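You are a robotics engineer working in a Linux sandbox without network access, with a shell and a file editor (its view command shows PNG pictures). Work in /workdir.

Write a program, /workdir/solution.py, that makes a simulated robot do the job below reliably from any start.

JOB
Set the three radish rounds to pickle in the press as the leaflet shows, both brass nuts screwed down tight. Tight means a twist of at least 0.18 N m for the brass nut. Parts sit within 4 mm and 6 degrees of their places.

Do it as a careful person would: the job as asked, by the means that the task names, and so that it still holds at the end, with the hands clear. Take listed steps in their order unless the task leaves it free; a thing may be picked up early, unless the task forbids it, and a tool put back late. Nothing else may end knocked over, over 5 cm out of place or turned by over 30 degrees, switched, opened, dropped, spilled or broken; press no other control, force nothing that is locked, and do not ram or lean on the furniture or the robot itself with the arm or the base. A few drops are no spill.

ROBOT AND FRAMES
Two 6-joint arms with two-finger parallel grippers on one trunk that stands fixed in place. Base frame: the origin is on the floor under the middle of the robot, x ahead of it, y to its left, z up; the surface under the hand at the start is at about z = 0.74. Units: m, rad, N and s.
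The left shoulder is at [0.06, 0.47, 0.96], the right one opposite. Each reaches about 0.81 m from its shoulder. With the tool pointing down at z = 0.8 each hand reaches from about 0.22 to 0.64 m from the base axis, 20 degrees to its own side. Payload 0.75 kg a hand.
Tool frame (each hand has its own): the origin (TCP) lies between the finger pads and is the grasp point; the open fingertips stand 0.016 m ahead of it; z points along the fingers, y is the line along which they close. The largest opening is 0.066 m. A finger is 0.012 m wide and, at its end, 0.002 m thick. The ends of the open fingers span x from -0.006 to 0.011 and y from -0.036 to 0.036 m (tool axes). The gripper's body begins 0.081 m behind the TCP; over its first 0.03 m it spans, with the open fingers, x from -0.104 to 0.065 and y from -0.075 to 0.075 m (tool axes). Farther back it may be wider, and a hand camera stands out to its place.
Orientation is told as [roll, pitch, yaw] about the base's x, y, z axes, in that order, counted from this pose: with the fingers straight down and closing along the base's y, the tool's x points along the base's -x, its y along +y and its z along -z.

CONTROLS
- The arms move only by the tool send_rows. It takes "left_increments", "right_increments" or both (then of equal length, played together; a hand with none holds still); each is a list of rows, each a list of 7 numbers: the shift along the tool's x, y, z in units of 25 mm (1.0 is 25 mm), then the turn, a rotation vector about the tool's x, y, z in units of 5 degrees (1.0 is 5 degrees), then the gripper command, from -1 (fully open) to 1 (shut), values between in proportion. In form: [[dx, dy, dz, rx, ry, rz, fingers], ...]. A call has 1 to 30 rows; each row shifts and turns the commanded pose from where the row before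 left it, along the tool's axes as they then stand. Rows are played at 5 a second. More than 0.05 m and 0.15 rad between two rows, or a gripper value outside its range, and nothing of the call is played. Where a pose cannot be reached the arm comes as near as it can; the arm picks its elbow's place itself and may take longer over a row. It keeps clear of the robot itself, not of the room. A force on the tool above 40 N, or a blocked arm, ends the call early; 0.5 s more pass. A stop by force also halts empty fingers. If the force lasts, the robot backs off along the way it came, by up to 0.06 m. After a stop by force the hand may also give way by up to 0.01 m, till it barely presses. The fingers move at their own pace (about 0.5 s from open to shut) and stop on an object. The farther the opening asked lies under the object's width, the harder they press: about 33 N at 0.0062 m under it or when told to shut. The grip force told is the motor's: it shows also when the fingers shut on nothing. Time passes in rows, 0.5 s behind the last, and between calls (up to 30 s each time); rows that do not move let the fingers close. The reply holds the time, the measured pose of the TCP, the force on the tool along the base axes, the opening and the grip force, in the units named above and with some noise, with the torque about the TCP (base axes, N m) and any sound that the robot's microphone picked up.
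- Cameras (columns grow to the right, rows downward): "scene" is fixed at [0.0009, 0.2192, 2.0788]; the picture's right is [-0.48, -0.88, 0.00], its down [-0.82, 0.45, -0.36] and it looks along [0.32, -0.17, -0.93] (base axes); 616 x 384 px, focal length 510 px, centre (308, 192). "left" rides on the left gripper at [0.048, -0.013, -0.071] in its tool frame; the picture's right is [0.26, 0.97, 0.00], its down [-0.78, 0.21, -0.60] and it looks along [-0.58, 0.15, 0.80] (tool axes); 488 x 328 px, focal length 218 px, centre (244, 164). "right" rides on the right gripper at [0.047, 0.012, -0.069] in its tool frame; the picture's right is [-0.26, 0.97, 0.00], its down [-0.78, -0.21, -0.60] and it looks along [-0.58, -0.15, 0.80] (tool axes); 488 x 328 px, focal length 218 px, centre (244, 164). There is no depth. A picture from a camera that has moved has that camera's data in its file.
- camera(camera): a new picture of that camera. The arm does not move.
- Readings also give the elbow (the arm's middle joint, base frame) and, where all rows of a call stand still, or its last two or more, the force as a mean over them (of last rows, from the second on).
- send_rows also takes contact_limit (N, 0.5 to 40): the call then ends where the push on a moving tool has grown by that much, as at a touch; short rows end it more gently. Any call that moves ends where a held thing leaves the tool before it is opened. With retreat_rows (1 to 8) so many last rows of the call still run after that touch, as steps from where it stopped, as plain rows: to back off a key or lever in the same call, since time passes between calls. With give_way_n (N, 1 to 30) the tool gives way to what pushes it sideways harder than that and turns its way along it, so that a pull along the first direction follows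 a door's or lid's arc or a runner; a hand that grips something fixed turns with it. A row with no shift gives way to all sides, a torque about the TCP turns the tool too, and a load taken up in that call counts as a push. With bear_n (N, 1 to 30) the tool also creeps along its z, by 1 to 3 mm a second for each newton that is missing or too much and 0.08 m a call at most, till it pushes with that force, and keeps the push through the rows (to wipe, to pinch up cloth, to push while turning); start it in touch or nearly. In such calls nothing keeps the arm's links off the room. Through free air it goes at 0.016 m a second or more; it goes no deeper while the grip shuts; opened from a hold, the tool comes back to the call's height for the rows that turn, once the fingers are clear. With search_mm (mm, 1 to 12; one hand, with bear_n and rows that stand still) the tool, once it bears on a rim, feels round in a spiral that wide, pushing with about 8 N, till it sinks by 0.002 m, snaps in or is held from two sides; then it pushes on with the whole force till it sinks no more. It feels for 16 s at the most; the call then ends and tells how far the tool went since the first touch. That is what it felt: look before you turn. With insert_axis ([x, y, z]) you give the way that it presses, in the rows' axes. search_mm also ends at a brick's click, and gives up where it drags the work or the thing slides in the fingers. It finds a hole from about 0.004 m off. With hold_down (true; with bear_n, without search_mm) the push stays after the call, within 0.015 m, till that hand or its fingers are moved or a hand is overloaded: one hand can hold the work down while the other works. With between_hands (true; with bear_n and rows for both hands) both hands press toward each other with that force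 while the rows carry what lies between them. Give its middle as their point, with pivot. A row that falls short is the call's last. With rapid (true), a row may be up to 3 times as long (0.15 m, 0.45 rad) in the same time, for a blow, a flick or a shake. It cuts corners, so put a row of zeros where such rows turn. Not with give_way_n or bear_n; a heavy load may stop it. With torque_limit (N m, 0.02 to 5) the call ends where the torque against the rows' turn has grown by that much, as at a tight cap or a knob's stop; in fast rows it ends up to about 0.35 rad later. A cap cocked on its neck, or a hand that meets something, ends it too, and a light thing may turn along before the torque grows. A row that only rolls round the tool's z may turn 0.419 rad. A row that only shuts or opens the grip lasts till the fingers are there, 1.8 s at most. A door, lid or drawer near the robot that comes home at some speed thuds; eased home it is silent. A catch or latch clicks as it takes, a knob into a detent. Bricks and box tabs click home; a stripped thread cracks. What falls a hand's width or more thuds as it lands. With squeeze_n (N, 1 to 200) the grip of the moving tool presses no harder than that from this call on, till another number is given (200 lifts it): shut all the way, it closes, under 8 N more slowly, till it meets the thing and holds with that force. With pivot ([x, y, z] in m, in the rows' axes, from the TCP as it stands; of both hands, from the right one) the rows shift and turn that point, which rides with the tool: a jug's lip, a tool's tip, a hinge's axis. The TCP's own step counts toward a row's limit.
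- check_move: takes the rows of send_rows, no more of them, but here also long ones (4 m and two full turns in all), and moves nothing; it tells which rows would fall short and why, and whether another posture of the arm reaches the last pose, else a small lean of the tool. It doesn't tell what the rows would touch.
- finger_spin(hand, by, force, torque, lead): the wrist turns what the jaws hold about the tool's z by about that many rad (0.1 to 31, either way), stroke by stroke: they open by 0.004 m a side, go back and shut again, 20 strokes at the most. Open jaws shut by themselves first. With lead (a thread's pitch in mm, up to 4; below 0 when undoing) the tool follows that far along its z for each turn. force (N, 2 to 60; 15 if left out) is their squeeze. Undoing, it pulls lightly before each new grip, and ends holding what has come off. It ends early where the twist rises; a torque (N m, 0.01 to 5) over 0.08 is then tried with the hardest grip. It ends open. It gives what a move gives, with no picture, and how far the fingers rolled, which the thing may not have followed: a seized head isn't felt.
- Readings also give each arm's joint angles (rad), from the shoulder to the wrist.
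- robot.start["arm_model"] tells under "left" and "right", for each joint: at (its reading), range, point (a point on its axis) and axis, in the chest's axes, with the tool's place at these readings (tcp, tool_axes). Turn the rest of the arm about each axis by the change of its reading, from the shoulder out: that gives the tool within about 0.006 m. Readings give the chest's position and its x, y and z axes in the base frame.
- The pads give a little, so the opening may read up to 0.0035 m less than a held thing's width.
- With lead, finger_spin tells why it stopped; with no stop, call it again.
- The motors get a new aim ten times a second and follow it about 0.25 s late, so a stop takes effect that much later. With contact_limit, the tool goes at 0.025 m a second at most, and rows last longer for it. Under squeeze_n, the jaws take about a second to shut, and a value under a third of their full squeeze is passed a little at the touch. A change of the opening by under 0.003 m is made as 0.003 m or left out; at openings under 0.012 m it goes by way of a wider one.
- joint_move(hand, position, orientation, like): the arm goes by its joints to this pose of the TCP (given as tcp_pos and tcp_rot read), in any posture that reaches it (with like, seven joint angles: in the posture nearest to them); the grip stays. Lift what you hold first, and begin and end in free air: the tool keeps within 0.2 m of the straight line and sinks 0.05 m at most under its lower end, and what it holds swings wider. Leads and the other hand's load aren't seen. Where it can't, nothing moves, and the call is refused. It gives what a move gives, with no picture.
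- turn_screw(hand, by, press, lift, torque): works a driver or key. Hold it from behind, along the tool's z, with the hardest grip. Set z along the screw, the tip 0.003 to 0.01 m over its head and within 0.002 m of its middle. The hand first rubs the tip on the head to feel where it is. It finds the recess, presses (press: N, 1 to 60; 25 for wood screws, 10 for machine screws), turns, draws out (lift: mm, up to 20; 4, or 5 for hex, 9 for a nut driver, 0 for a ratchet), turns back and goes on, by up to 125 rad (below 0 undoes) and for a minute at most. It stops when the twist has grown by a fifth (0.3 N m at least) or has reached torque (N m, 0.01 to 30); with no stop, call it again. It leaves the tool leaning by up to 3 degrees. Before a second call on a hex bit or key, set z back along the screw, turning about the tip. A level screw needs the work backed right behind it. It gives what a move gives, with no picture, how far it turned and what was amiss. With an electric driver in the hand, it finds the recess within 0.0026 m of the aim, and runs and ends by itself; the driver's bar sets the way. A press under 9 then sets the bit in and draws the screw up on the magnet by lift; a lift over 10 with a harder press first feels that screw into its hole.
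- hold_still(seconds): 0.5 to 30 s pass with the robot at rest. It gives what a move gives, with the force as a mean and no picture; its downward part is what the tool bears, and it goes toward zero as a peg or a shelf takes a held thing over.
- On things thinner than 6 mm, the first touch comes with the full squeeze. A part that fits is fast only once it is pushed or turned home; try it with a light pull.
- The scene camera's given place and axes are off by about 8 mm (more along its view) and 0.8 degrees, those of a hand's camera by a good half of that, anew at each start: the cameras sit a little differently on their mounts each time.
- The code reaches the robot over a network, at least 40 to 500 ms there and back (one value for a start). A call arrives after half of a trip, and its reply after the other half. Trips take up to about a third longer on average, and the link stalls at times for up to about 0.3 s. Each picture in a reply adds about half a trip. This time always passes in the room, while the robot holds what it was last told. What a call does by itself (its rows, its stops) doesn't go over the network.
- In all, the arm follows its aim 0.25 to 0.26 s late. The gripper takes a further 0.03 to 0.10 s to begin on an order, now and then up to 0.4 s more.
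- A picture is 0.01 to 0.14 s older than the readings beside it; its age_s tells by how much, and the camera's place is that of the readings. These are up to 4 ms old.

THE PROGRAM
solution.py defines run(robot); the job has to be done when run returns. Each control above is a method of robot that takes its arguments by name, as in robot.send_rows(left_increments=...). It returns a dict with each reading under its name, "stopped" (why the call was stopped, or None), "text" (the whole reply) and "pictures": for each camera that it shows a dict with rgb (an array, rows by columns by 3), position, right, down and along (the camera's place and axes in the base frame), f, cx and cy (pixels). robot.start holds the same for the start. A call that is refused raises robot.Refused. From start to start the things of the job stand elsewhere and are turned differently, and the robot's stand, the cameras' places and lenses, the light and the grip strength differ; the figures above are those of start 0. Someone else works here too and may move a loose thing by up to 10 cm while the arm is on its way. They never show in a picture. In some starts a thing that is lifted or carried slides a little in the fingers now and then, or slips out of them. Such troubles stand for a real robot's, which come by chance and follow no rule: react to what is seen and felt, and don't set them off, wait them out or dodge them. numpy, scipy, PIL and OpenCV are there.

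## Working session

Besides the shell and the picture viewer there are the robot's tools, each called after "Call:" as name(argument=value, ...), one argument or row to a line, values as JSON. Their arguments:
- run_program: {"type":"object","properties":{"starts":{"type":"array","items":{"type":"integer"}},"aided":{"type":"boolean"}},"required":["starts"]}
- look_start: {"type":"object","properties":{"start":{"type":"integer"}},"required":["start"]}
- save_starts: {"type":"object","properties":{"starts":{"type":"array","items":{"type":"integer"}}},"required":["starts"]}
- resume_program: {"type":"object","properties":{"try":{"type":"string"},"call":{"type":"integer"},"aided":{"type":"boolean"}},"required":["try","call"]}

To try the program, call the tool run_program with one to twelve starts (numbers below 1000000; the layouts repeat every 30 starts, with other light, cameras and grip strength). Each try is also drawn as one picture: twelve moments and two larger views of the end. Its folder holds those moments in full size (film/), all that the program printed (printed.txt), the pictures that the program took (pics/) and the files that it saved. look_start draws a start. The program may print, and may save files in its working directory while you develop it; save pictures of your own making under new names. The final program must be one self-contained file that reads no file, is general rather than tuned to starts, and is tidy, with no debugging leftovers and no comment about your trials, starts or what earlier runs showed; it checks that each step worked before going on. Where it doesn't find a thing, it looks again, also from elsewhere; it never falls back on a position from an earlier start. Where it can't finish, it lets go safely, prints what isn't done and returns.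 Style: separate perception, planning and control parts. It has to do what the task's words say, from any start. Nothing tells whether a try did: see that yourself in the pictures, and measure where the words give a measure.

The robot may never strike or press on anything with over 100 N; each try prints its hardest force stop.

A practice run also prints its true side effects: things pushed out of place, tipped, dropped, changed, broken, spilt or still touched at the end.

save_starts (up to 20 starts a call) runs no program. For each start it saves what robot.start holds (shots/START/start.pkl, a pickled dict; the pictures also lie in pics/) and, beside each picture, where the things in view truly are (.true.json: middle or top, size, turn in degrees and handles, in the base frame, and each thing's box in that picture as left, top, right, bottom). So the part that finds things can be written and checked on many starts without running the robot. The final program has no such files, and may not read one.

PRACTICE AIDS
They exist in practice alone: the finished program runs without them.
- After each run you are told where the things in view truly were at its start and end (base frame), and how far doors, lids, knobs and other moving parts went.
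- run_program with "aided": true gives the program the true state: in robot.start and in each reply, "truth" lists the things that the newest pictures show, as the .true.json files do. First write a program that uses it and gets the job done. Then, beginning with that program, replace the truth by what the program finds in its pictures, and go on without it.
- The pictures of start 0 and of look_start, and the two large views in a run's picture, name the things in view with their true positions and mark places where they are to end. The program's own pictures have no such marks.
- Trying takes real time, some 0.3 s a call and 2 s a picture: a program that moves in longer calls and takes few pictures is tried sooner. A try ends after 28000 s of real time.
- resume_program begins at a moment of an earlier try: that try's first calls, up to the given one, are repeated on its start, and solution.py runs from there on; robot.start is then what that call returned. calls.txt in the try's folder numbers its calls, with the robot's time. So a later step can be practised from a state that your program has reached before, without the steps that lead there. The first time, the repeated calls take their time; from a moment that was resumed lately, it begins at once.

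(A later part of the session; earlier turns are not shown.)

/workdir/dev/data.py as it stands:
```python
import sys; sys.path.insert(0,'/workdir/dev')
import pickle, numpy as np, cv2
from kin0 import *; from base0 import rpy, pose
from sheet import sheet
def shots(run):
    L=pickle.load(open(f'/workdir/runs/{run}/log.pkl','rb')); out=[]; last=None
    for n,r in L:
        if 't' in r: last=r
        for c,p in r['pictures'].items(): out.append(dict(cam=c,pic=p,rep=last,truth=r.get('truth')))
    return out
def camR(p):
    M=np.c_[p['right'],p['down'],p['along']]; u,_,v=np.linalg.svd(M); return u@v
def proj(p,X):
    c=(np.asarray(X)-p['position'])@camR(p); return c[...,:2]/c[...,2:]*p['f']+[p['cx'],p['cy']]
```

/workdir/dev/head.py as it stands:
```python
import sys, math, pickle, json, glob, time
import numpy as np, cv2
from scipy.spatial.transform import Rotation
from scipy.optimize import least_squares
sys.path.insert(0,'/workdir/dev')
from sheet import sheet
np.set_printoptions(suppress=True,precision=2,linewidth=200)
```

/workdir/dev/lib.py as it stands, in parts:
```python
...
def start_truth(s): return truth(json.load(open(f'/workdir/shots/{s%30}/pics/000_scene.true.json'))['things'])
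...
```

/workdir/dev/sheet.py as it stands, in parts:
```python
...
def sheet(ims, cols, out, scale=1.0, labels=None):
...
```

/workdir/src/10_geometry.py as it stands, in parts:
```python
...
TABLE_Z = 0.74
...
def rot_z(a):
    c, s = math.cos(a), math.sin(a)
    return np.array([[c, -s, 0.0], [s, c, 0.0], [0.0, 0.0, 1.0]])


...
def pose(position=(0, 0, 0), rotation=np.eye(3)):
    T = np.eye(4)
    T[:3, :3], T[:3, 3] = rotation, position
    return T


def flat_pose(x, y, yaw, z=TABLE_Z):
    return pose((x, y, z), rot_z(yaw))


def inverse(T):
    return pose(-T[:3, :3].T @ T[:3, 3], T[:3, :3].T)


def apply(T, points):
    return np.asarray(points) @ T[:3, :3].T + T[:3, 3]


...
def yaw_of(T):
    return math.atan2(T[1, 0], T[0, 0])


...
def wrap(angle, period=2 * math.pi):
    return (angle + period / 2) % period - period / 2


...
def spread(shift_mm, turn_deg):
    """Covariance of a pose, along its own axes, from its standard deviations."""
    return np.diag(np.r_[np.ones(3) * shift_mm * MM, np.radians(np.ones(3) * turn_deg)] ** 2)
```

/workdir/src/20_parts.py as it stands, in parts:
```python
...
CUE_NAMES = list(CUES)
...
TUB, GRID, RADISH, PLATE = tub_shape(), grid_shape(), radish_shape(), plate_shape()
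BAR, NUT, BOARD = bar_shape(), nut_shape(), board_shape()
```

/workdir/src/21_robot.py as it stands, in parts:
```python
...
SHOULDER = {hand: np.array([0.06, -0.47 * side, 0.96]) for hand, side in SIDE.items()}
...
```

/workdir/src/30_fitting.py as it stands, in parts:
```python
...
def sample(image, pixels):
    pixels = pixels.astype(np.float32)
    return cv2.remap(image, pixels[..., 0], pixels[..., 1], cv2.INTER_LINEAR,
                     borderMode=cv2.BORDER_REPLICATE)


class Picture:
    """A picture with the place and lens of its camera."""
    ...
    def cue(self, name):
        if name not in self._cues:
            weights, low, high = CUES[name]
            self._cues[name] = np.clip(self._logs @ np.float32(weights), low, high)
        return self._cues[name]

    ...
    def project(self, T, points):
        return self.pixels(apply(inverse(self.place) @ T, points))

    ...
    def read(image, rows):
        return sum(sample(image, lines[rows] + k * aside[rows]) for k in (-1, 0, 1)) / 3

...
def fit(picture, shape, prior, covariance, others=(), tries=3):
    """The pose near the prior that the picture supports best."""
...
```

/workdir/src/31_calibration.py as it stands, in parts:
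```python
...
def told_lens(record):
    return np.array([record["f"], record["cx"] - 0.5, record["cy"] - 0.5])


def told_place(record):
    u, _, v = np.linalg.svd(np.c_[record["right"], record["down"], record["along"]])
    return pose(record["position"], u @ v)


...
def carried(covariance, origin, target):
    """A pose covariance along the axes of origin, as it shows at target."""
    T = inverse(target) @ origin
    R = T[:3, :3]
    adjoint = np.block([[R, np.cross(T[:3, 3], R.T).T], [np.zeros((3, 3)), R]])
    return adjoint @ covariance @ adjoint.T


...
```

View /workdir/tmp/a.png

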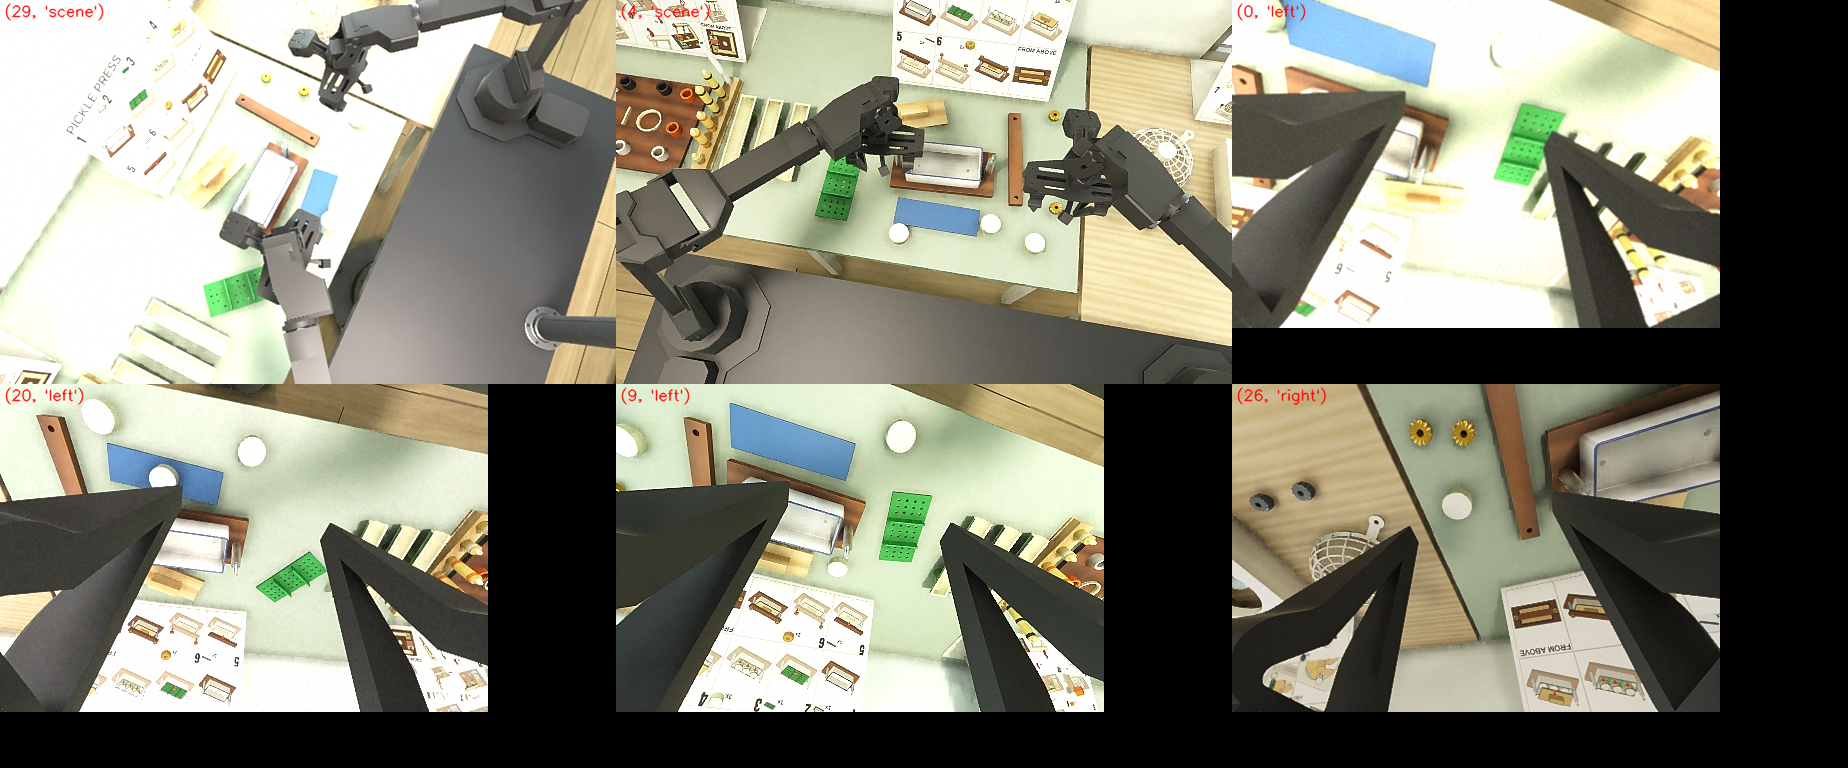

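```bash
cd /workdir; cat > src/32_survey.py <<'E'


# ======================================================================================
# Perception: finding things on the table
# ======================================================================================

class Raster:
    """Square cells over the work area; rows run along x and columns along y."""

    ORIGIN, EXTENT = np.array([0.12, -0.66]), np.array([0.72, 1.32])

    def __init__(self, cell):
        self.cell = cell
        self.shape = tuple(np.round(self.EXTENT / cell).astype(int))

    def points(self, z):
        cells = np.dstack(np.indices(self.shape))
        return np.dstack([self.ORIGIN + (cells + 0.5) * self.cell, np.full(self.shape, z)])

    def cells(self, points):
        cells = ((points[..., :2] - self.ORIGIN) / self.cell).astype(np.int32)
        return cells[..., 0].clip(0, self.shape[0] - 1), cells[..., 1].clip(0, self.shape[1] - 1)

    def hull(self, points):
        cells = (points[:, :2] - self.ORIGIN) / self.cell - 0.5
        return cv2.convexHull(np.round(cells[:, ::-1]).astype(np.int32))

    def disc(self, radius):
        return cv2.getStructuringElement(cv2.MORPH_ELLIPSE, (2 * round(radius / self.cell) + 1,) * 2)


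def ramp(values, low, high):
    return np.clip((values - low) / (high - low), 0, 1).astype(np.float32)


class TopView:
    """A picture laid flat on the table, with its colours told relative to the table's."""

    RASTER, LEVEL = Raster(0.003), TABLE_Z + 0.014

    def __init__(self, picture):
        self.picture = picture
        self.points = self.RASTER.points(self.LEVEL)
        pixels = picture.project(np.eye(4), self.points)
        self.seen = sample(picture.blocked, pixels) == 0
        logs = np.log(sample(cv2.GaussianBlur(picture.rgb, (0, 0), 0.7), pixels) + 8)
        colours = np.dstack([logs[..., 0] - logs[..., 1], logs[..., 2] - logs[..., 1], logs[..., 1]])
        middle = (np.abs(self.points[..., :2] - [0.49, 0]) < [0.2, 0.33]).all(2) & self.seen
        pale = colours[middle & (colours[..., 2] > 4.5) & (colours[..., 0] < 0.04)]
        table = np.median(pale, axis=0) if len(pale) else np.zeros(3)
        red, blue, light = np.moveaxis(colours - table, 2, 0)
        self.whiteness = (blue + light).astype(np.float32)
        self.classes = {
            "brown": ramp(red, 0.14, 0.26) * ramp(-light, 0.1, 0.22),
            "green": ramp(-red, 0.2, 0.35) * ramp(-blue, 0.15, 0.3),
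            "tan": ramp(red - blue, 0.1, 0.25) * ramp(light, -0.45, -0.3) * ramp(red, -0.06, 0),
            "gold": ramp(-blue, 0.33, 0.5) * ramp(red, -0.2, -0.05) * ramp(light, -0.8, -0.55),
            "blue": ramp(blue - red, 0.18, 0.3) * ramp(blue, 0.02, 0.12),
        }
        self.table = (np.abs(red) < 0.085) & (np.abs(blue) < 0.11) & (np.abs(light + 0.15) < 0.5)
        self.table = cv2.morphologyEx((self.table & self.seen).astype(np.uint8), cv2.MORPH_OPEN,
                                      self.RASTER.disc(0.012))
        self.area = self._work_area()

    def _work_area(self):
        """The stretch of the table that an arm can reach."""
        area = np.zeros(self.RASTER.shape, np.uint8)
        _, labels, stats, _ = cv2.connectedComponentsWithStats(self.table)
        wide = np.flatnonzero(stats[1:, cv2.CC_STAT_AREA] > 600) + 1
        if len(wide):
            cv2.fillConvexPoly(area, self.RASTER.hull(self.points[np.isin(labels, wide)]), 1)
        reach = np.min([np.linalg.norm(self.points[..., :2] - s[:2], axis=2)
                        for s in SHOULDER.values()], axis=0)
        return (area > 0) & self.seen & (reach < 0.80) & (self.points[..., 0] < 0.76)

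    def _mean(self, image, stencil):
        stencil = stencil.astype(np.float32) / stencil.sum()
        seen = self.seen.astype(np.float32)
        return cv2.filter2D(image * seen, -1, stencil) / np.maximum(cv2.filter2D(seen, -1, stencil), 0.6)

    def _scores(self, shape, yaw):
        """How well the shape, so turned, matches at each cell."""
        half = math.ceil((shape.size[0] / 2 + 0.03) / self.RASTER.cell)
        offsets = (np.dstack(np.indices((2 * half + 1,) * 2)) - half) * self.RASTER.cell
        local = offsets @ rot_z(yaw)[:2, :2]
        outside = ((np.abs(local) - shape.size[:2] / 2).max(2) if shape.symmetry
                   else np.linalg.norm(local, axis=2) - shape.size[0] / 2)
        inside, ring = outside < -0.002, (outside > 0.003) & (outside < 0.012)
        if shape is RADISH:
            sector = np.arctan2(local[..., 1], local[..., 0]) // (math.pi / 3)
            around = np.sort([self._mean(self.whiteness, ring & (sector == k)) for k in range(-3, 3)], 0)
            contrast = self._mean(self.whiteness, inside) - (around[-1] + around[-2]) / 2
            return 4 * np.minimum(contrast, self._mean(self.whiteness, inside) + 0.2)
        if shape is TUB:
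            inside &= (np.abs(local) > [0.09, 0.046]).any(2)
        image = self.classes[CUE_NAMES[shape.cue[0]]]
        return self._mean(image, inside) - self._mean(image, ring)

    def candidates(self, shape, count):
        """Where the shape may lie, the most likely first, as points at LEVEL and turns."""
        yaws = np.arange(0, shape.symmetry or 0.01, math.pi / 24)
        scores = np.array([self._scores(shape, yaw) for yaw in yaws])
        best, found = scores.max(0) * self.area, []
        while len(found) < count and best.max() > 0.22:
            cell = np.unravel_index(best.argmax(), best.shape)
            found.append((self.points[cell], yaws[scores[:, cell[0], cell[1]].argmax()]))
            best[np.linalg.norm(self.points - self.points[cell], axis=2) < 0.7 * shape.size[1]] = 0
        return found


class Thing:
    """A part on the table; seat is its pose along the tub's axes once it is in place."""

    def __init__(self, shape, T=None):
        self.shape, self.pose, self.seat = shape, T, None

    @property
    def position(self):
        return self.pose[:3, 3]


def resting_doubt(shape, shift_mm, turn_deg):
    """Covariance of a thing that lies flat; a round one may lean on the board's edge."""
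    height, tilt = (2.0, 0.7) if shape.symmetry else (3.0, 5.0)
    return spread(np.array([shift_mm, shift_mm, height]), np.array([tilt, tilt, turn_deg]))


class World:
    """Where the parts are, where the table is bare, and where other things stand."""

    def __init__(self):
        self.tub, self.grid, self.plate = Thing(TUB), Thing(GRID), Thing(PLATE)
        self.bar, self.board = Thing(BAR), Thing(BOARD)
        self.radishes, self.nuts = [Thing(RADISH) for _ in range(3)], [Thing(NUT) for _ in range(2)]
        self.things = [self.tub, self.board, self.grid, self.plate, self.bar, *self.radishes, *self.nuts]
        self.bare = self.clutter = None

    def others(self, *excluded):
        return [(t.shape, t.pose) for t in self.things if t.pose is not None and t not in excluded]

    def missing(self):
        return [t for t in self.things if t.pose is None and t is not self.board]

    def set_tub(self, T):
        self.tub.pose = T
        for thing in self.things:
            if thing.seat is not None:
                thing.pose = T @ thing.seat

    def level_under(self, point, *excluded):
        """Height of whatever a thing with its middle over this point would rest on."""
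        level = TABLE_Z
        for shape, T in self.others(*excluded):
            if shape.symmetry:
                local = apply(inverse(T), point) - shape.centres
                within = (np.abs(local[:, :2]) < shape.slabs[:, :2]).all(1)
                within &= shape.slabs[:, :2].min(1) > 0.01
                level = max([level, *(T[2, 3] + shape.centres[:, 2] + shape.slabs[:, 2])[within]])
        return level

    def _confirm(self, view, thing, point, yaw):
        """Fit the thing at a candidate place; None if the picture does not bear it out."""
        eye, shape = view.picture.place[:3, 3], thing.shape
        level = TABLE_Z if shape in (TUB, BOARD) else self.level_under(point, thing)
        top = level + shape.centres[0, 2] + shape.slabs[0, 2]
        x, y, _ = eye + (point - eye) * (eye[2] - top) / (eye[2] - point[2])
        sighting = fit(view.picture, shape, flat_pose(x, y, yaw, level),
                       resting_doubt(shape, 6, 4), self.others(thing), tries=2)
        return sighting if sighting.support > 0.45 and sighting.count >= 12 else None

    def search(self, picture, wanted):
        """Find those of the wanted things that have no pose."""
        view = TopView(picture)
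        for shape in dict.fromkeys(t.shape for t in wanted if t.pose is None):
            kin = [t for t in self.things if t.shape is shape]
            for point, yaw in view.candidates(shape, len(kin) + 2):
                thing = next((t for t in kin if t.pose is None and t in wanted), None)
                sighting = thing and self._confirm(view, thing, point, yaw)
                if sighting and all(np.linalg.norm((t.pose - sighting.pose)[:2, 3]) > 0.7 * shape.size[0]
                                    for t in kin if t.pose is not None):
                    thing.pose = sighting.pose

    def chart(self, picture):
        """Take what is neither table nor one of the parts for clutter to be kept clear of."""
        view = TopView(picture)
        parts, eye = np.zeros_like(view.table), picture.place[:3, 3]
        for shape, T in self.others():
            corners = apply(T, shape.corners)
            thrown = eye + (corners - eye) * (eye[2] - view.LEVEL) / (eye[2] - corners[:, 2:])
            cv2.fillConvexPoly(parts, view.RASTER.hull(np.vstack([corners, thrown])), 1)
        clutter = 1 - (view.table | cv2.dilate(parts, view.RASTER.disc(0.009)))
        clutter = cv2.morphologyEx(clutter, cv2.MORPH_CLOSE, view.RASTER.disc(0.006))
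        self.clutter = cv2.morphologyEx(clutter, cv2.MORPH_OPEN, view.RASTER.disc(0.012))
        self.bare = view.area & (self.clutter == 0)


def scene_picture(record, correction=np.eye(4)):
    return Picture(record["rgb"], correction @ told_place(record), told_lens(record))


def scene_correction(record, rough_tub, tub):
    """The motion of the scene camera that makes it agree with the hands about the tub."""
    picture = scene_picture(record)
    doubt = carried(spread(np.array([8, 8, 20]), 0.8), picture.place, rough_tub)
    seen = fit(picture, TUB, rough_tub, doubt / 4 + resting_doubt(TUB, 3, 1)).pose
    level = flat_pose(*seen[:2, 3], yaw_of(seen), seen[2, 3])
    return flat_pose(*tub[:2, 3], yaw_of(tub)) @ inverse(level)
E
cat > dev/s1.py <<'E'
exec(open('/workdir/dev/lib.py').read())
recs=[(int(f.split('start')[1].split('/')[0]),pickle.load(open(f,'rb'))['scene']) for f in sorted(glob.glob('runs/01[04]*/log.pkl'))]
recs+=[(s,pickle.load(open(f'shots/{s}/start.pkl','rb'))['pictures']['scene']) for s in range(30)]
ims=[]
for s,r in recs:
    t0=time.time(); W=World(); W.search(scene_picture(r),[W.tub]); tr=start_truth(s); tub=[T for sh,T in tr if sh is TUB][0]
    if W.tub.pose is None or np.linalg.norm((W.tub.pose-tub)[:2,3])>.06: print(s,'no tub',W.tub.pose is None); continue
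    if abs(wrap(yaw_of(tub)-yaw_of(W.tub.pose)))>1: tub=tub@pose(rotation=rot_z(math.pi))
    e0=(W.tub.pose-tub)[:2,3]*1e3; p=scene_picture(r,scene_correction(r,W.tub.pose,tub)); W.tub.pose=tub; W.search(p,W.things); W.chart(p); o=[]
    for t in W.things[1:]:
        if t.pose is None: o.append(t.shape.name[:2]+'-'); continue
        d,T=min(((np.linalg.norm((T-t.pose)[:2,3]),T) for sh,T in tr if sh is t.shape),key=lambda x:x[0]); o.append(f'{t.shape.name[:2]}{d*1e3:.0f}')
    print(s,e0.round(),*o,round(time.time()-t0,1))
    v=TopView(p); im=sample(r['rgb'],p.project(np.eye(4),v.points))[:,:,::-1].copy(); im[W.clutter>0]//=2; im[W.bare,0]=255; ims.append(im[::-1,::-1].copy())
sheet(ims[:4]+ims[-8:],4,'tmp/a.png')
E
python dev/s1.py
```

```text
0 [7. 8.] cu2 gr2 pl4 ba1 ra1 ra2 ra2 nu3 nu3 2.8
21 [ 8. -0.] cu1 gr1 pl1 ba1 ra1 ra1 ra1 nu1 nu1 2.8
21 [ 8. -0.] cu1 gr1 pl1 ba1 ra1 ra1 ra1 nu1 nu1 2.8
5 [-10.   8.] cu2 gr1 pl2 ba3 ra1 ra2 ra2 nu2 nu2 2.7
0 no tub True
1 [-7.  2.] cu0 gr0 pl2 ba0 ra1 ra7 ra1 nu2 nu678 2.7
2 [4. 3.] cu5 gr5 pl3 ba5 ra2 ra4 ra353 nu3 nu2 2.8
3 [ 3. 13.] cu2 gr2 pl1 ba2 ra4 ra522 ra0 nu4 nu861 2.6
4 [14.  7.] cu3 gr3 pl3 ba3 ra3 ra1 ra4 nu4 nu4 2.6
5 [-10.   8.] cu25 gr1 pl3 ba2 ra2 ra1 ra2 nu2 nu1 2.8
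6 [-0. -1.] cu- gr1 pl4 ba1 ra0 ra1 ra1 nu1 nu1 2.8
7 no tub False
8 [8. 3.] cu66 gr5 pl3 ba1 ra4 ra3 ra123 nu3 nu4 2.8
9 [-13.   2.] cu- gr2 pl1 ba1 ra2 ra0 ra1 nu1 nu3 2.7
10 [  3. -12.] cu29 gr0 pl2 ba2 ra2 ra194 ra651 nu4 nu869 2.8
11 no tub True
12 [-6. 12.] cu42 gr2 pl2 ba2 ra3 ra161 ra266 nu3 nu2 2.8
13 [1. 7.] cu2 gr1 pl2 ba2 ra1 ra2 ra1 nu2 nu758 2.9
14 [-3. 16.] cu3 gr6 pl1 ba1 ra4 ra3 ra473 nu2 nu2 2.8
15 [  5. -15.] cu- gr1 pl2 ba1 ra3 ra1 ra411 nu3 nu3 2.8
16 [-13.  -0.] cu- gr3 pl1 ba0 ra3 ra2 ra3 nu2 nu4 2.7
17 no tub True
18 [-12.   5.] cu1 gr1 pl4 ba1 ra3 ra1 ra1 nu1 nu2 2.7
19 [-8. -9.] cu1 gr1 pl4 ba2 ra3 ra1 ra3 nu6 nu750 2.6
20 [ 7. -3.] cu2 gr3 pl1 ba3 ra1 ra4 ra3 nu2 nu792 2.6
21 [ 9. -0.] cu1 gr- pl1 ba0 ra1 ra1 ra1 nu1 nu1 2.7
22 no tub True
23 [-4. 26.] cu2 gr2 pl1 ba792 ra0 ra1 ra0 nu2 nu854 2.7
24 [ 5. -2.] cu21 gr1 pl2 ba3 ra2 ra1 ra17 nu4 nu2 2.7
25 [ 6. -3.] cu1 gr0 pl5 ba1 ra1 ra227 ra240 nu1 nu2 2.8
26 [  6. -11.] cu3 gr1 pl3 ba3 ra2 ra1 ra259 nu4 nu4 2.7
27 no tub False
28 [17. 12.] cu2 gr2 pl0 ba319 ra3 ra2 ra2 nu3 nu1 2.6
29 no tub False
```

View /workdir/tmp/a.png

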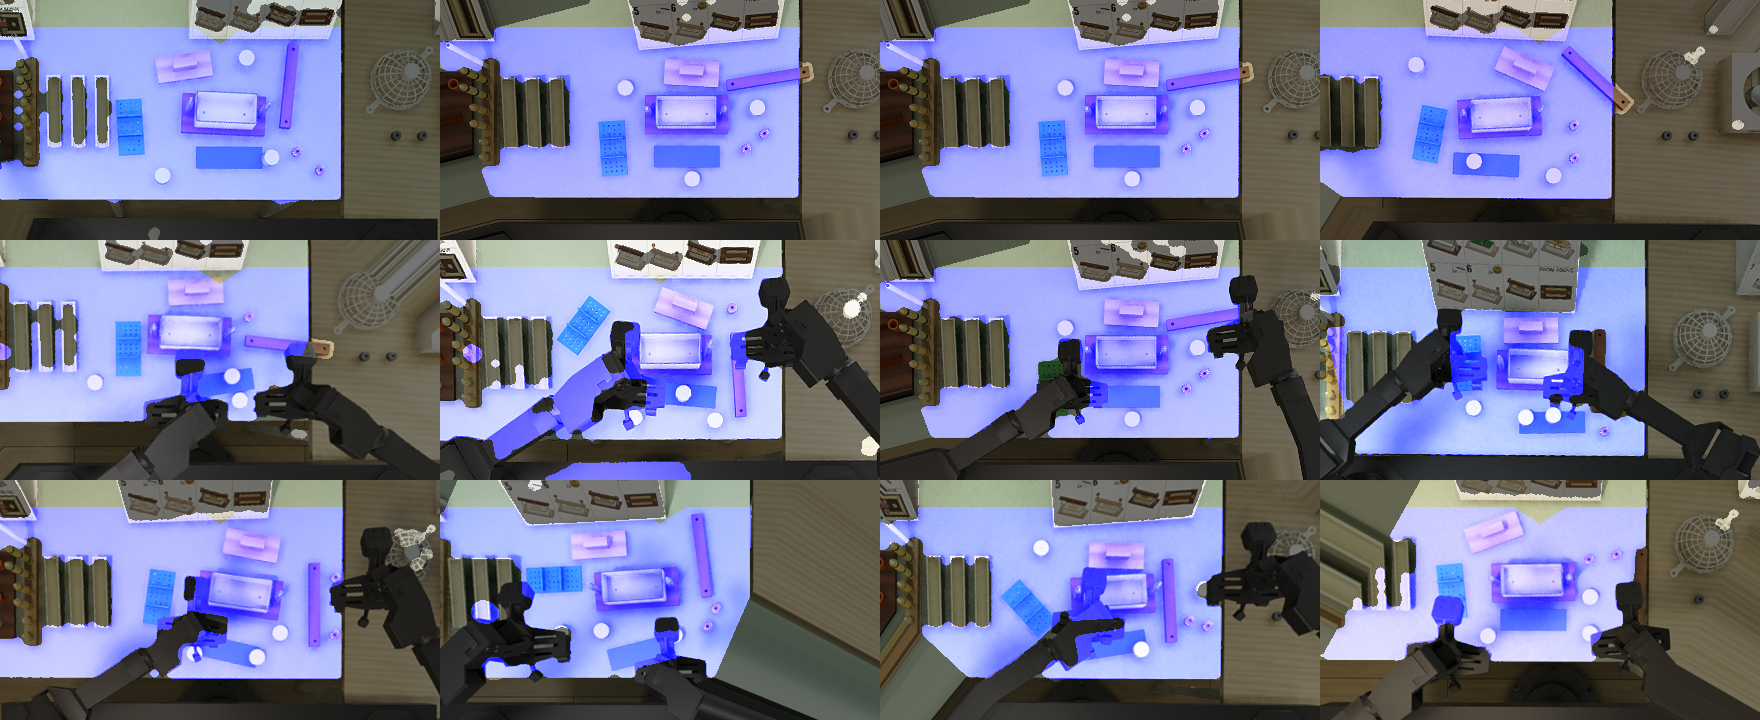

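```bash
cd /workdir && ls . src dev runs && wc -l src/*.py && cat src/00_head.py src/10_geometry.py src/20_parts.py src/21_robot.py
```

```text
.:
__pycache__
dev
pics
runs
shots
solution.py
src
start0
tmp

dev:
base0.py
bot1.py
build.sh
c1.py
data.py
design.py
fing.py
fit0.py
fmask.py
head.py
kin0.py
lay.py
lib.py
m1.py
m2.py
rec.py
s1.py
sheet.py
t1.py
t2.py
t3.py
t4.py
t5.py
t6.py
t7.py

runs:
003_start3
004_start0
005_start11
006_start7
007_start7
008_start7
009_start7
010_start0
010_start21
011_start21
012_start21
013_start21
014_start21
014_start5

src:
00_head.py
10_geometry.py
20_parts.py
21_robot.py
30_fitting.py
31_calibration.py
32_survey.py
40_poses.py
50_arm.py
   14 src/00_head.py
   94 src/10_geometry.py
  156 src/20_parts.py
   84 src/21_robot.py
  214 src/30_fitting.py
  125 src/31_calibration.py
  207 src/32_survey.py
   46 src/40_poses.py
  123 src/50_arm.py
 1063 total
"""Assemble the pickle press: grid, three radish rounds, plate, cross bar and two nuts.

The file has five parts: geometry, models, perception, planning and control, and the job,
which strings them together in the order of the leaflet.
"""
import itertools
import math
from collections import namedtuple

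import cv2
import numpy as np
from scipy.spatial.transform import Rotation


# ======================================================================================
# Geometry: poses are 4 x 4 matrices, lengths are in metres
# ======================================================================================

MM = 0.001
UP = np.array([0.0, 0.0, 1.0])
TABLE_Z = 0.74


def rot_y(a):
    c, s = math.cos(a), math.sin(a)
    return np.array([[c, 0.0, s], [0.0, 1.0, 0.0], [-s, 0.0, c]])


def rot_z(a):
    c, s = math.cos(a), math.sin(a)
    return np.array([[c, -s, 0.0], [s, c, 0.0], [0.0, 0.0, 1.0]])


def rot_exp(vector):
    return cv2.Rodrigues(np.array(vector, float))[0]


def rot_log(matrix):
    return Rotation.from_matrix(matrix).as_rotvec()


def pose(position=(0, 0, 0), rotation=np.eye(3)):
    T = np.eye(4)
    T[:3, :3], T[:3, 3] = rotation, position
    return T


def flat_pose(x, y, yaw, z=TABLE_Z):
    return pose((x, y, z), rot_z(yaw))


def inverse(T):
    return pose(-T[:3, :3].T @ T[:3, 3], T[:3, :3].T)


def apply(T, points):
    return np.asarray(points) @ T[:3, :3].T + T[:3, 3]


def shifted(T, offset):
    return pose(T[:3, 3] + offset, T[:3, :3])


def raised(T, height):
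    return shifted(T, height * UP)


def nudged(T, step):
    """T after a shift and a rotation vector, both along its own axes."""
    return T @ pose(step[:3], rot_exp(step[3:6]))


def difference(A, B):
    """The step for which nudged(A, step) is B."""
    D = inverse(A) @ B
    return np.r_[D[:3, 3], rot_log(D[:3, :3])]


def blend(A, B, share):
    return nudged(A, share * difference(A, B))


def yaw_of(T):
    return math.atan2(T[1, 0], T[0, 0])


def tilt_of(T):
    return math.acos(min(1.0, max(-1.0, T[2, 2])))


def wrap(angle, period=2 * math.pi):
    return (angle + period / 2) % period - period / 2


def unit(vectors):
    vectors = np.asarray(vectors, float)
    return vectors / np.maximum(np.linalg.norm(vectors, axis=-1, keepdims=True), 1e-12)


def heading(angle):
    return np.array([math.cos(angle), math.sin(angle), 0.0])


def spread(shift_mm, turn_deg):
    """Covariance of a pose, along its own axes, from its standard deviations."""
    return np.diag(np.r_[np.ones(3) * shift_mm * MM, np.radians(np.ones(3) * turn_deg)] ** 2)




# ======================================================================================
# Models: the parts (sizes in mm, origin in the middle of the underside, x lengthwise)
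# ======================================================================================

OUTLINE, MARK, RIDGE = range(3)

# A cue is a weighted sum of log colours, clipped to a range, that is high on the thing.
CUES = {
    "blue": ((-0.5, -0.5, 1.0), -0.3, 1.0),
    "brown": ((1.0, -1.0, 0.0), 0.0, 0.5),
    "green": ((-0.5, 1.0, -0.5), 0.1, 0.7),
    "tan": ((1.0, -0.3, -0.7), 0.03, 0.5),
    "gold": ((0.5, 0.3, -0.8), 0.2, 1.0),
    "white": ((0.3, 0.0, 1.2), 5.0, 9.0),
    "light": ((0.4, 0.4, 0.2), 0.0, 9.0),
    "dark": ((-0.4, -0.4, -0.2), -9.0, 0.0),
}
CUE_NAMES = list(CUES)
SLAB_AXES = np.array([[1, 0, 0], [0, 1, 0], [0, 0, 1], [1, 1, 0], [1, -1, 0]], float)
SLAB_AXES /= np.linalg.norm(SLAB_AXES, axis=1, keepdims=True)


def rectangle(length, width, spacing, margin=1.5):
    """Points round a rectangle, and their outward normals."""
    points, normals = [], []
    for (nx, ny), (reach, span) in zip(((1, 0), (0, 1), (-1, 0), (0, -1)),
                                       itertools.cycle(((length, width), (width, length)))):
        run = max(span / 2 - margin, 0)
        for along in np.linspace(-run, run, 1 + round(2 * run / spacing)):
            points.append((nx * reach / 2 - ny * along, ny * reach / 2 + nx * along, 0))
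            normals.append((nx, ny, 0))
    return np.array(points, float), np.array(normals, float)


def circle(diameter, count):
    normals = np.array([heading(2 * math.pi * k / count) for k in range(count)])
    return normals * diameter / 2, normals


class Shape:
    """Upright blocks and drums, with the edges by which a camera can place them."""

    def __init__(self, name, symmetry):
        self.name = name
        self.symmetry = symmetry  # turn about z that leaves it the same; 0 if it is round
        self.centres, self.slabs, self.footprints, self._edges = [], [], [], []

    def line(self, points, tangents, face, other, cue, kind, solid=-1):
        tags = np.tile([CUE_NAMES.index(cue), kind, solid], (len(points), 1))
        columns = np.broadcast_arrays(points * MM, tangents, face, other)
        self._edges.append(np.hstack([*columns, tags]))

    def _solid(self, at, height, slabs, corners, walls, ring, cue):
        at, index = np.array(at, float), len(self.centres)
        self.centres.append((at + UP * height / 2) * MM)
        self.slabs.append(np.array(slabs) * MM)
        self.footprints.append(np.vstack([corners + at, corners + at + UP * height]) * MM)
        if cue is None:
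            return
        points, normals = ring
        for level, face in ((0, -UP), (height, UP)):
            self.line(points + at + UP * level, np.cross(UP, normals), face, normals,
                      cue, OUTLINE, index)
        rise = np.arange(2.5, height - 2, 3.5)[:, None] * UP
        for k, corner in enumerate(corners):
            self.line(corner + at + rise, UP, walls[k], walls[(k + 1) % len(walls)],
                      cue, OUTLINE, index)

    def block(self, at, length, width, height, cue=None, spacing=4):
        corners = np.array([[1, 1, 0], [-1, 1, 0], [-1, -1, 0], [1, -1, 0]]) * [length, width, 0]
        slabs = length / 2, width / 2, height / 2, length + width, length + width
        self._solid(at, height, slabs, corners / 2, circle(1, 4)[1],
                    rectangle(length, width, spacing), cue)

    def drum(self, at, diameter, height, cue=None):
        ring = circle(diameter, 36)
        corners = ring[0] @ rot_z(math.pi / 36).T
        slabs = np.array([diameter, diameter, height, diameter, diameter]) / 2
        self._solid(at, height, slabs, corners, ring[1], ring, cue)

    def patch(self, at, ring, cue, face=UP, solid=0):
        """The border of a level patch on which the cue is high."""
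        self.line(ring[0] + at, np.cross(UP, ring[1]), face, ring[1], cue, MARK, solid)

    def finish(self):
        table = np.vstack(self._edges)
        self.point, self.tangent, self.face, self.other = np.split(table[:, :12], 4, axis=1)
        self.cue, self.kind, self.solid = table[:, 12:].astype(int).T
        self.centres, self.slabs = np.array(self.centres), np.array(self.slabs)
        self.corners = np.vstack(self.footprints) if self.footprints else self.point
        self.size = np.ptp(self.corners, axis=0)
        return self


def tub_shape(post=107, rim=(174.1, 85.5, 65.5)):
    shape = Shape("tub", math.pi)
    shape.block((0, 0, 0), 250, 116, 14, "brown", spacing=5)
    for side in (-1, 1):
        shape.block((0, side * 43, 14), 178, 3.5, 52)
        shape.block((side * 87.3, 0, 14), 3.5, 89, 52)
        shape.drum((side * post, 0, 14), 18, 71)
        shape.drum((side * post, 0, 85), 8, 34)
    points, normals = rectangle(rim[0], rim[1], 4, margin=7)
    shape.line(points + UP * rim[2], np.cross(UP, normals), UP, normals, "blue", RIDGE)
    return shape.finish()


def grid_shape(floor=5, rib=(27.5, 3, 78)):
    shape = Shape("grid", math.pi)
    shape.block((0, 0, 0), 166, 78, floor, "green", spacing=3)
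    for side in (-1, 1):
        shape.block((side * rib[0], 0, floor), rib[1], rib[2], 23 - floor, "green", spacing=3)
    return shape.finish()


def radish_shape(top=44.5):
    shape = Shape("radish round", 0)
    shape.drum((0, 0, 0), 46, 22)
    shape.patch((0, 0, 22), circle(top, 48), "white")
    shape.patch((0, 0, 0), circle(top, 48), "white", face=-UP)
    return shape.finish()


def plate_shape(slab=10, handle=(70, 22)):
    shape = Shape("plate", math.pi)
    shape.block((0, 0, 0), 164, 76, slab, "tan", spacing=3)
    shape.block((0, 0, slab), handle[0], handle[1], 40 - slab, "tan", spacing=3)
    return shape.finish()


def bar_shape(post=107, hole=9.5):
    shape = Shape("bar", math.pi)
    shape.block((0, 0, 0), 250, 32, 16, "brown", spacing=3)
    for side in (-1, 1):
        shape.patch((side * post, 0, 16), circle(hole, 16), "dark")
    return shape.finish()


def nut_shape(body=27.5, hole=8.5):
    shape = Shape("nut", 0)
    shape.drum((0, 0, 0), body, 18, "gold")
    shape.patch((0, 0, 18), circle(hole, 20), "dark")
    shape.patch((0, 0, 0), circle(hole, 20), "dark", face=-UP)
    return shape.finish()


def board_shape():
    shape = Shape("cutting board", math.pi)
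    shape.block((0, 0, 0), 200, 66, 6, "blue")
    return shape.finish()


TUB, GRID, RADISH, PLATE = tub_shape(), grid_shape(), radish_shape(), plate_shape()
BAR, NUT, BOARD = bar_shape(), nut_shape(), board_shape()


# ======================================================================================
# Models: the arms, the grippers and their cameras
# ======================================================================================

SIDE = {"left": -1.0, "right": 1.0}
SHOULDER = {hand: np.array([0.06, -0.47 * side, 0.96]) for hand, side in SIDE.items()}
UPPER_ARM, ELBOW_SET, FOREARM, HAND_LENGTH = 0.3, 0.06, 0.3, 0.2
POINTING_DOWN = np.diag([-1.0, 1.0, -1.0])
FULL_OPENING = 0.066
FINGERTIP = 0.016


def camera_mount(position_mm, right, along):
    right, along = unit(right), unit(along)
    down = unit(np.cross(along, right))
    return pose(np.array(position_mm) * MM, np.c_[np.cross(down, along), down, along])


CAMERA_MOUNT = {
    "left": camera_mount((48.0, -12.8, -71.6), (0.256, 0.967, 0), (-0.577, 0.153, 0.803)),
    "right": camera_mount((48.0, 12.8, -71.6), (-0.256, 0.967, 0), (-0.577, -0.153, 0.803)),
}

# Two convex hulls that cover a finger; y counts outward from its pad.
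FINGER_HULLS = [
    np.array([[8, 1.5, 19.4], [-3.2, 1.5, 19.4], [26, 1.5, -55], [26, 23, -55],
              [-16, 1.5, -55], [-16, 23, -55]]) * MM,
    np.array([[2, 2, -20], [12, 16, -31], [24, 2, -44], [28, 23, -48], [36, 2, -62],
              [34, 20, -64], [-29, 6, -53], [-17, 25, -58]]) * MM,
]


def forward(hand, q):
    """Pose of the tool at the six joint angles."""
    s = SIDE[hand]
    R = rot_z(s * q[0]) @ rot_y(q[1])
    position = SHOULDER[hand] + R @ [ELBOW_SET, 0.0, UPPER_ARM]
    R = R @ rot_y(q[2])
    position = position + FOREARM * R[:, 2]
    R = R @ rot_z(s * q[3]) @ rot_y(q[4]) @ rot_z(s * q[5])
    return pose(position + HAND_LENGTH * R[:, 2], R)


def joints_for(hand, T):
    """Joint angles for one pose or a stack of poses; beyond reach the arm is straight."""
    wrist = T[..., :3, 3] - HAND_LENGTH * T[..., :3, 2] - SHOULDER[hand]
    x, y, z = np.moveaxis(wrist, -1, 0)
    upper, offset = math.hypot(UPPER_ARM, ELBOW_SET), math.atan2(ELBOW_SET, UPPER_ARM)
    cosine = (x * x + y * y + z * z - upper ** 2 - FOREARM ** 2) / (2 * upper * FOREARM)
    bend = np.arccos(np.clip(cosine, -1, 1))
    q1 = np.arctan2(y, x)
    q2 = (np.arctan2(np.hypot(x, y), z) - offset
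          - np.arctan2(FOREARM * np.sin(bend), upper + FOREARM * np.cos(bend)))
    q3 = bend + offset
    c1, s1, c2, s2 = np.cos(q1), np.sin(q1), np.cos(q2 + q3), np.sin(q2 + q3)
    undo = np.array([[c1 * c2, s1 * c2, -s2], [-s1, c1, 0 * c1], [c1 * s2, s1 * s2, c2]])
    M = np.moveaxis(undo, (0, 1), (-2, -1)) @ T[..., :3, :3]
    q4 = np.arctan2(M[..., 1, 2], M[..., 0, 2])
    q5 = np.arccos(np.clip(M[..., 2, 2], -1, 1))
    q6 = np.arctan2(M[..., 2, 1], -M[..., 2, 0])
    s = SIDE[hand]
    return np.stack([s * q1, q2, q3, s * q4, q5, s * q6], axis=-1)


def read_pose(reply, hand):
    turn = Rotation.from_euler("xyz", reply[hand + "_tcp_rot"]).as_matrix()
    return pose(reply[hand + "_tcp_pos"], turn @ POINTING_DOWN)


def finger_shape(opening):
    """Three edges of each finger that stand against the background, in the tool frame."""
    shape = Shape("fingers", 0)
    run = np.linspace(3, 32, 14)[:, None]
    for side in (-1, 1):
        pad = side * (opening / MM / 2 + 1.57)
        front, back = np.array([7.83, pad - side * 0.75, 19.4]), np.array([-3.18, pad, 19.4])
        for points, way, outward in (
                (front + run * [0.243, side * 0.299, -1], (0.243, side * 0.299, -1), (1, side, 0.3)),
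                (back + run * [-0.172, 0, -1], (-0.172, 0, -1), (-1, -side, 0.3)),
                (back + np.linspace(2, 9, 6)[:, None] * [1, 0, 0], (1, 0, 0), (0, -side, 1))):
            shape.line(points, unit(way), -UP, unit(outward), "dark", MARK)
    return shape.finish()
```

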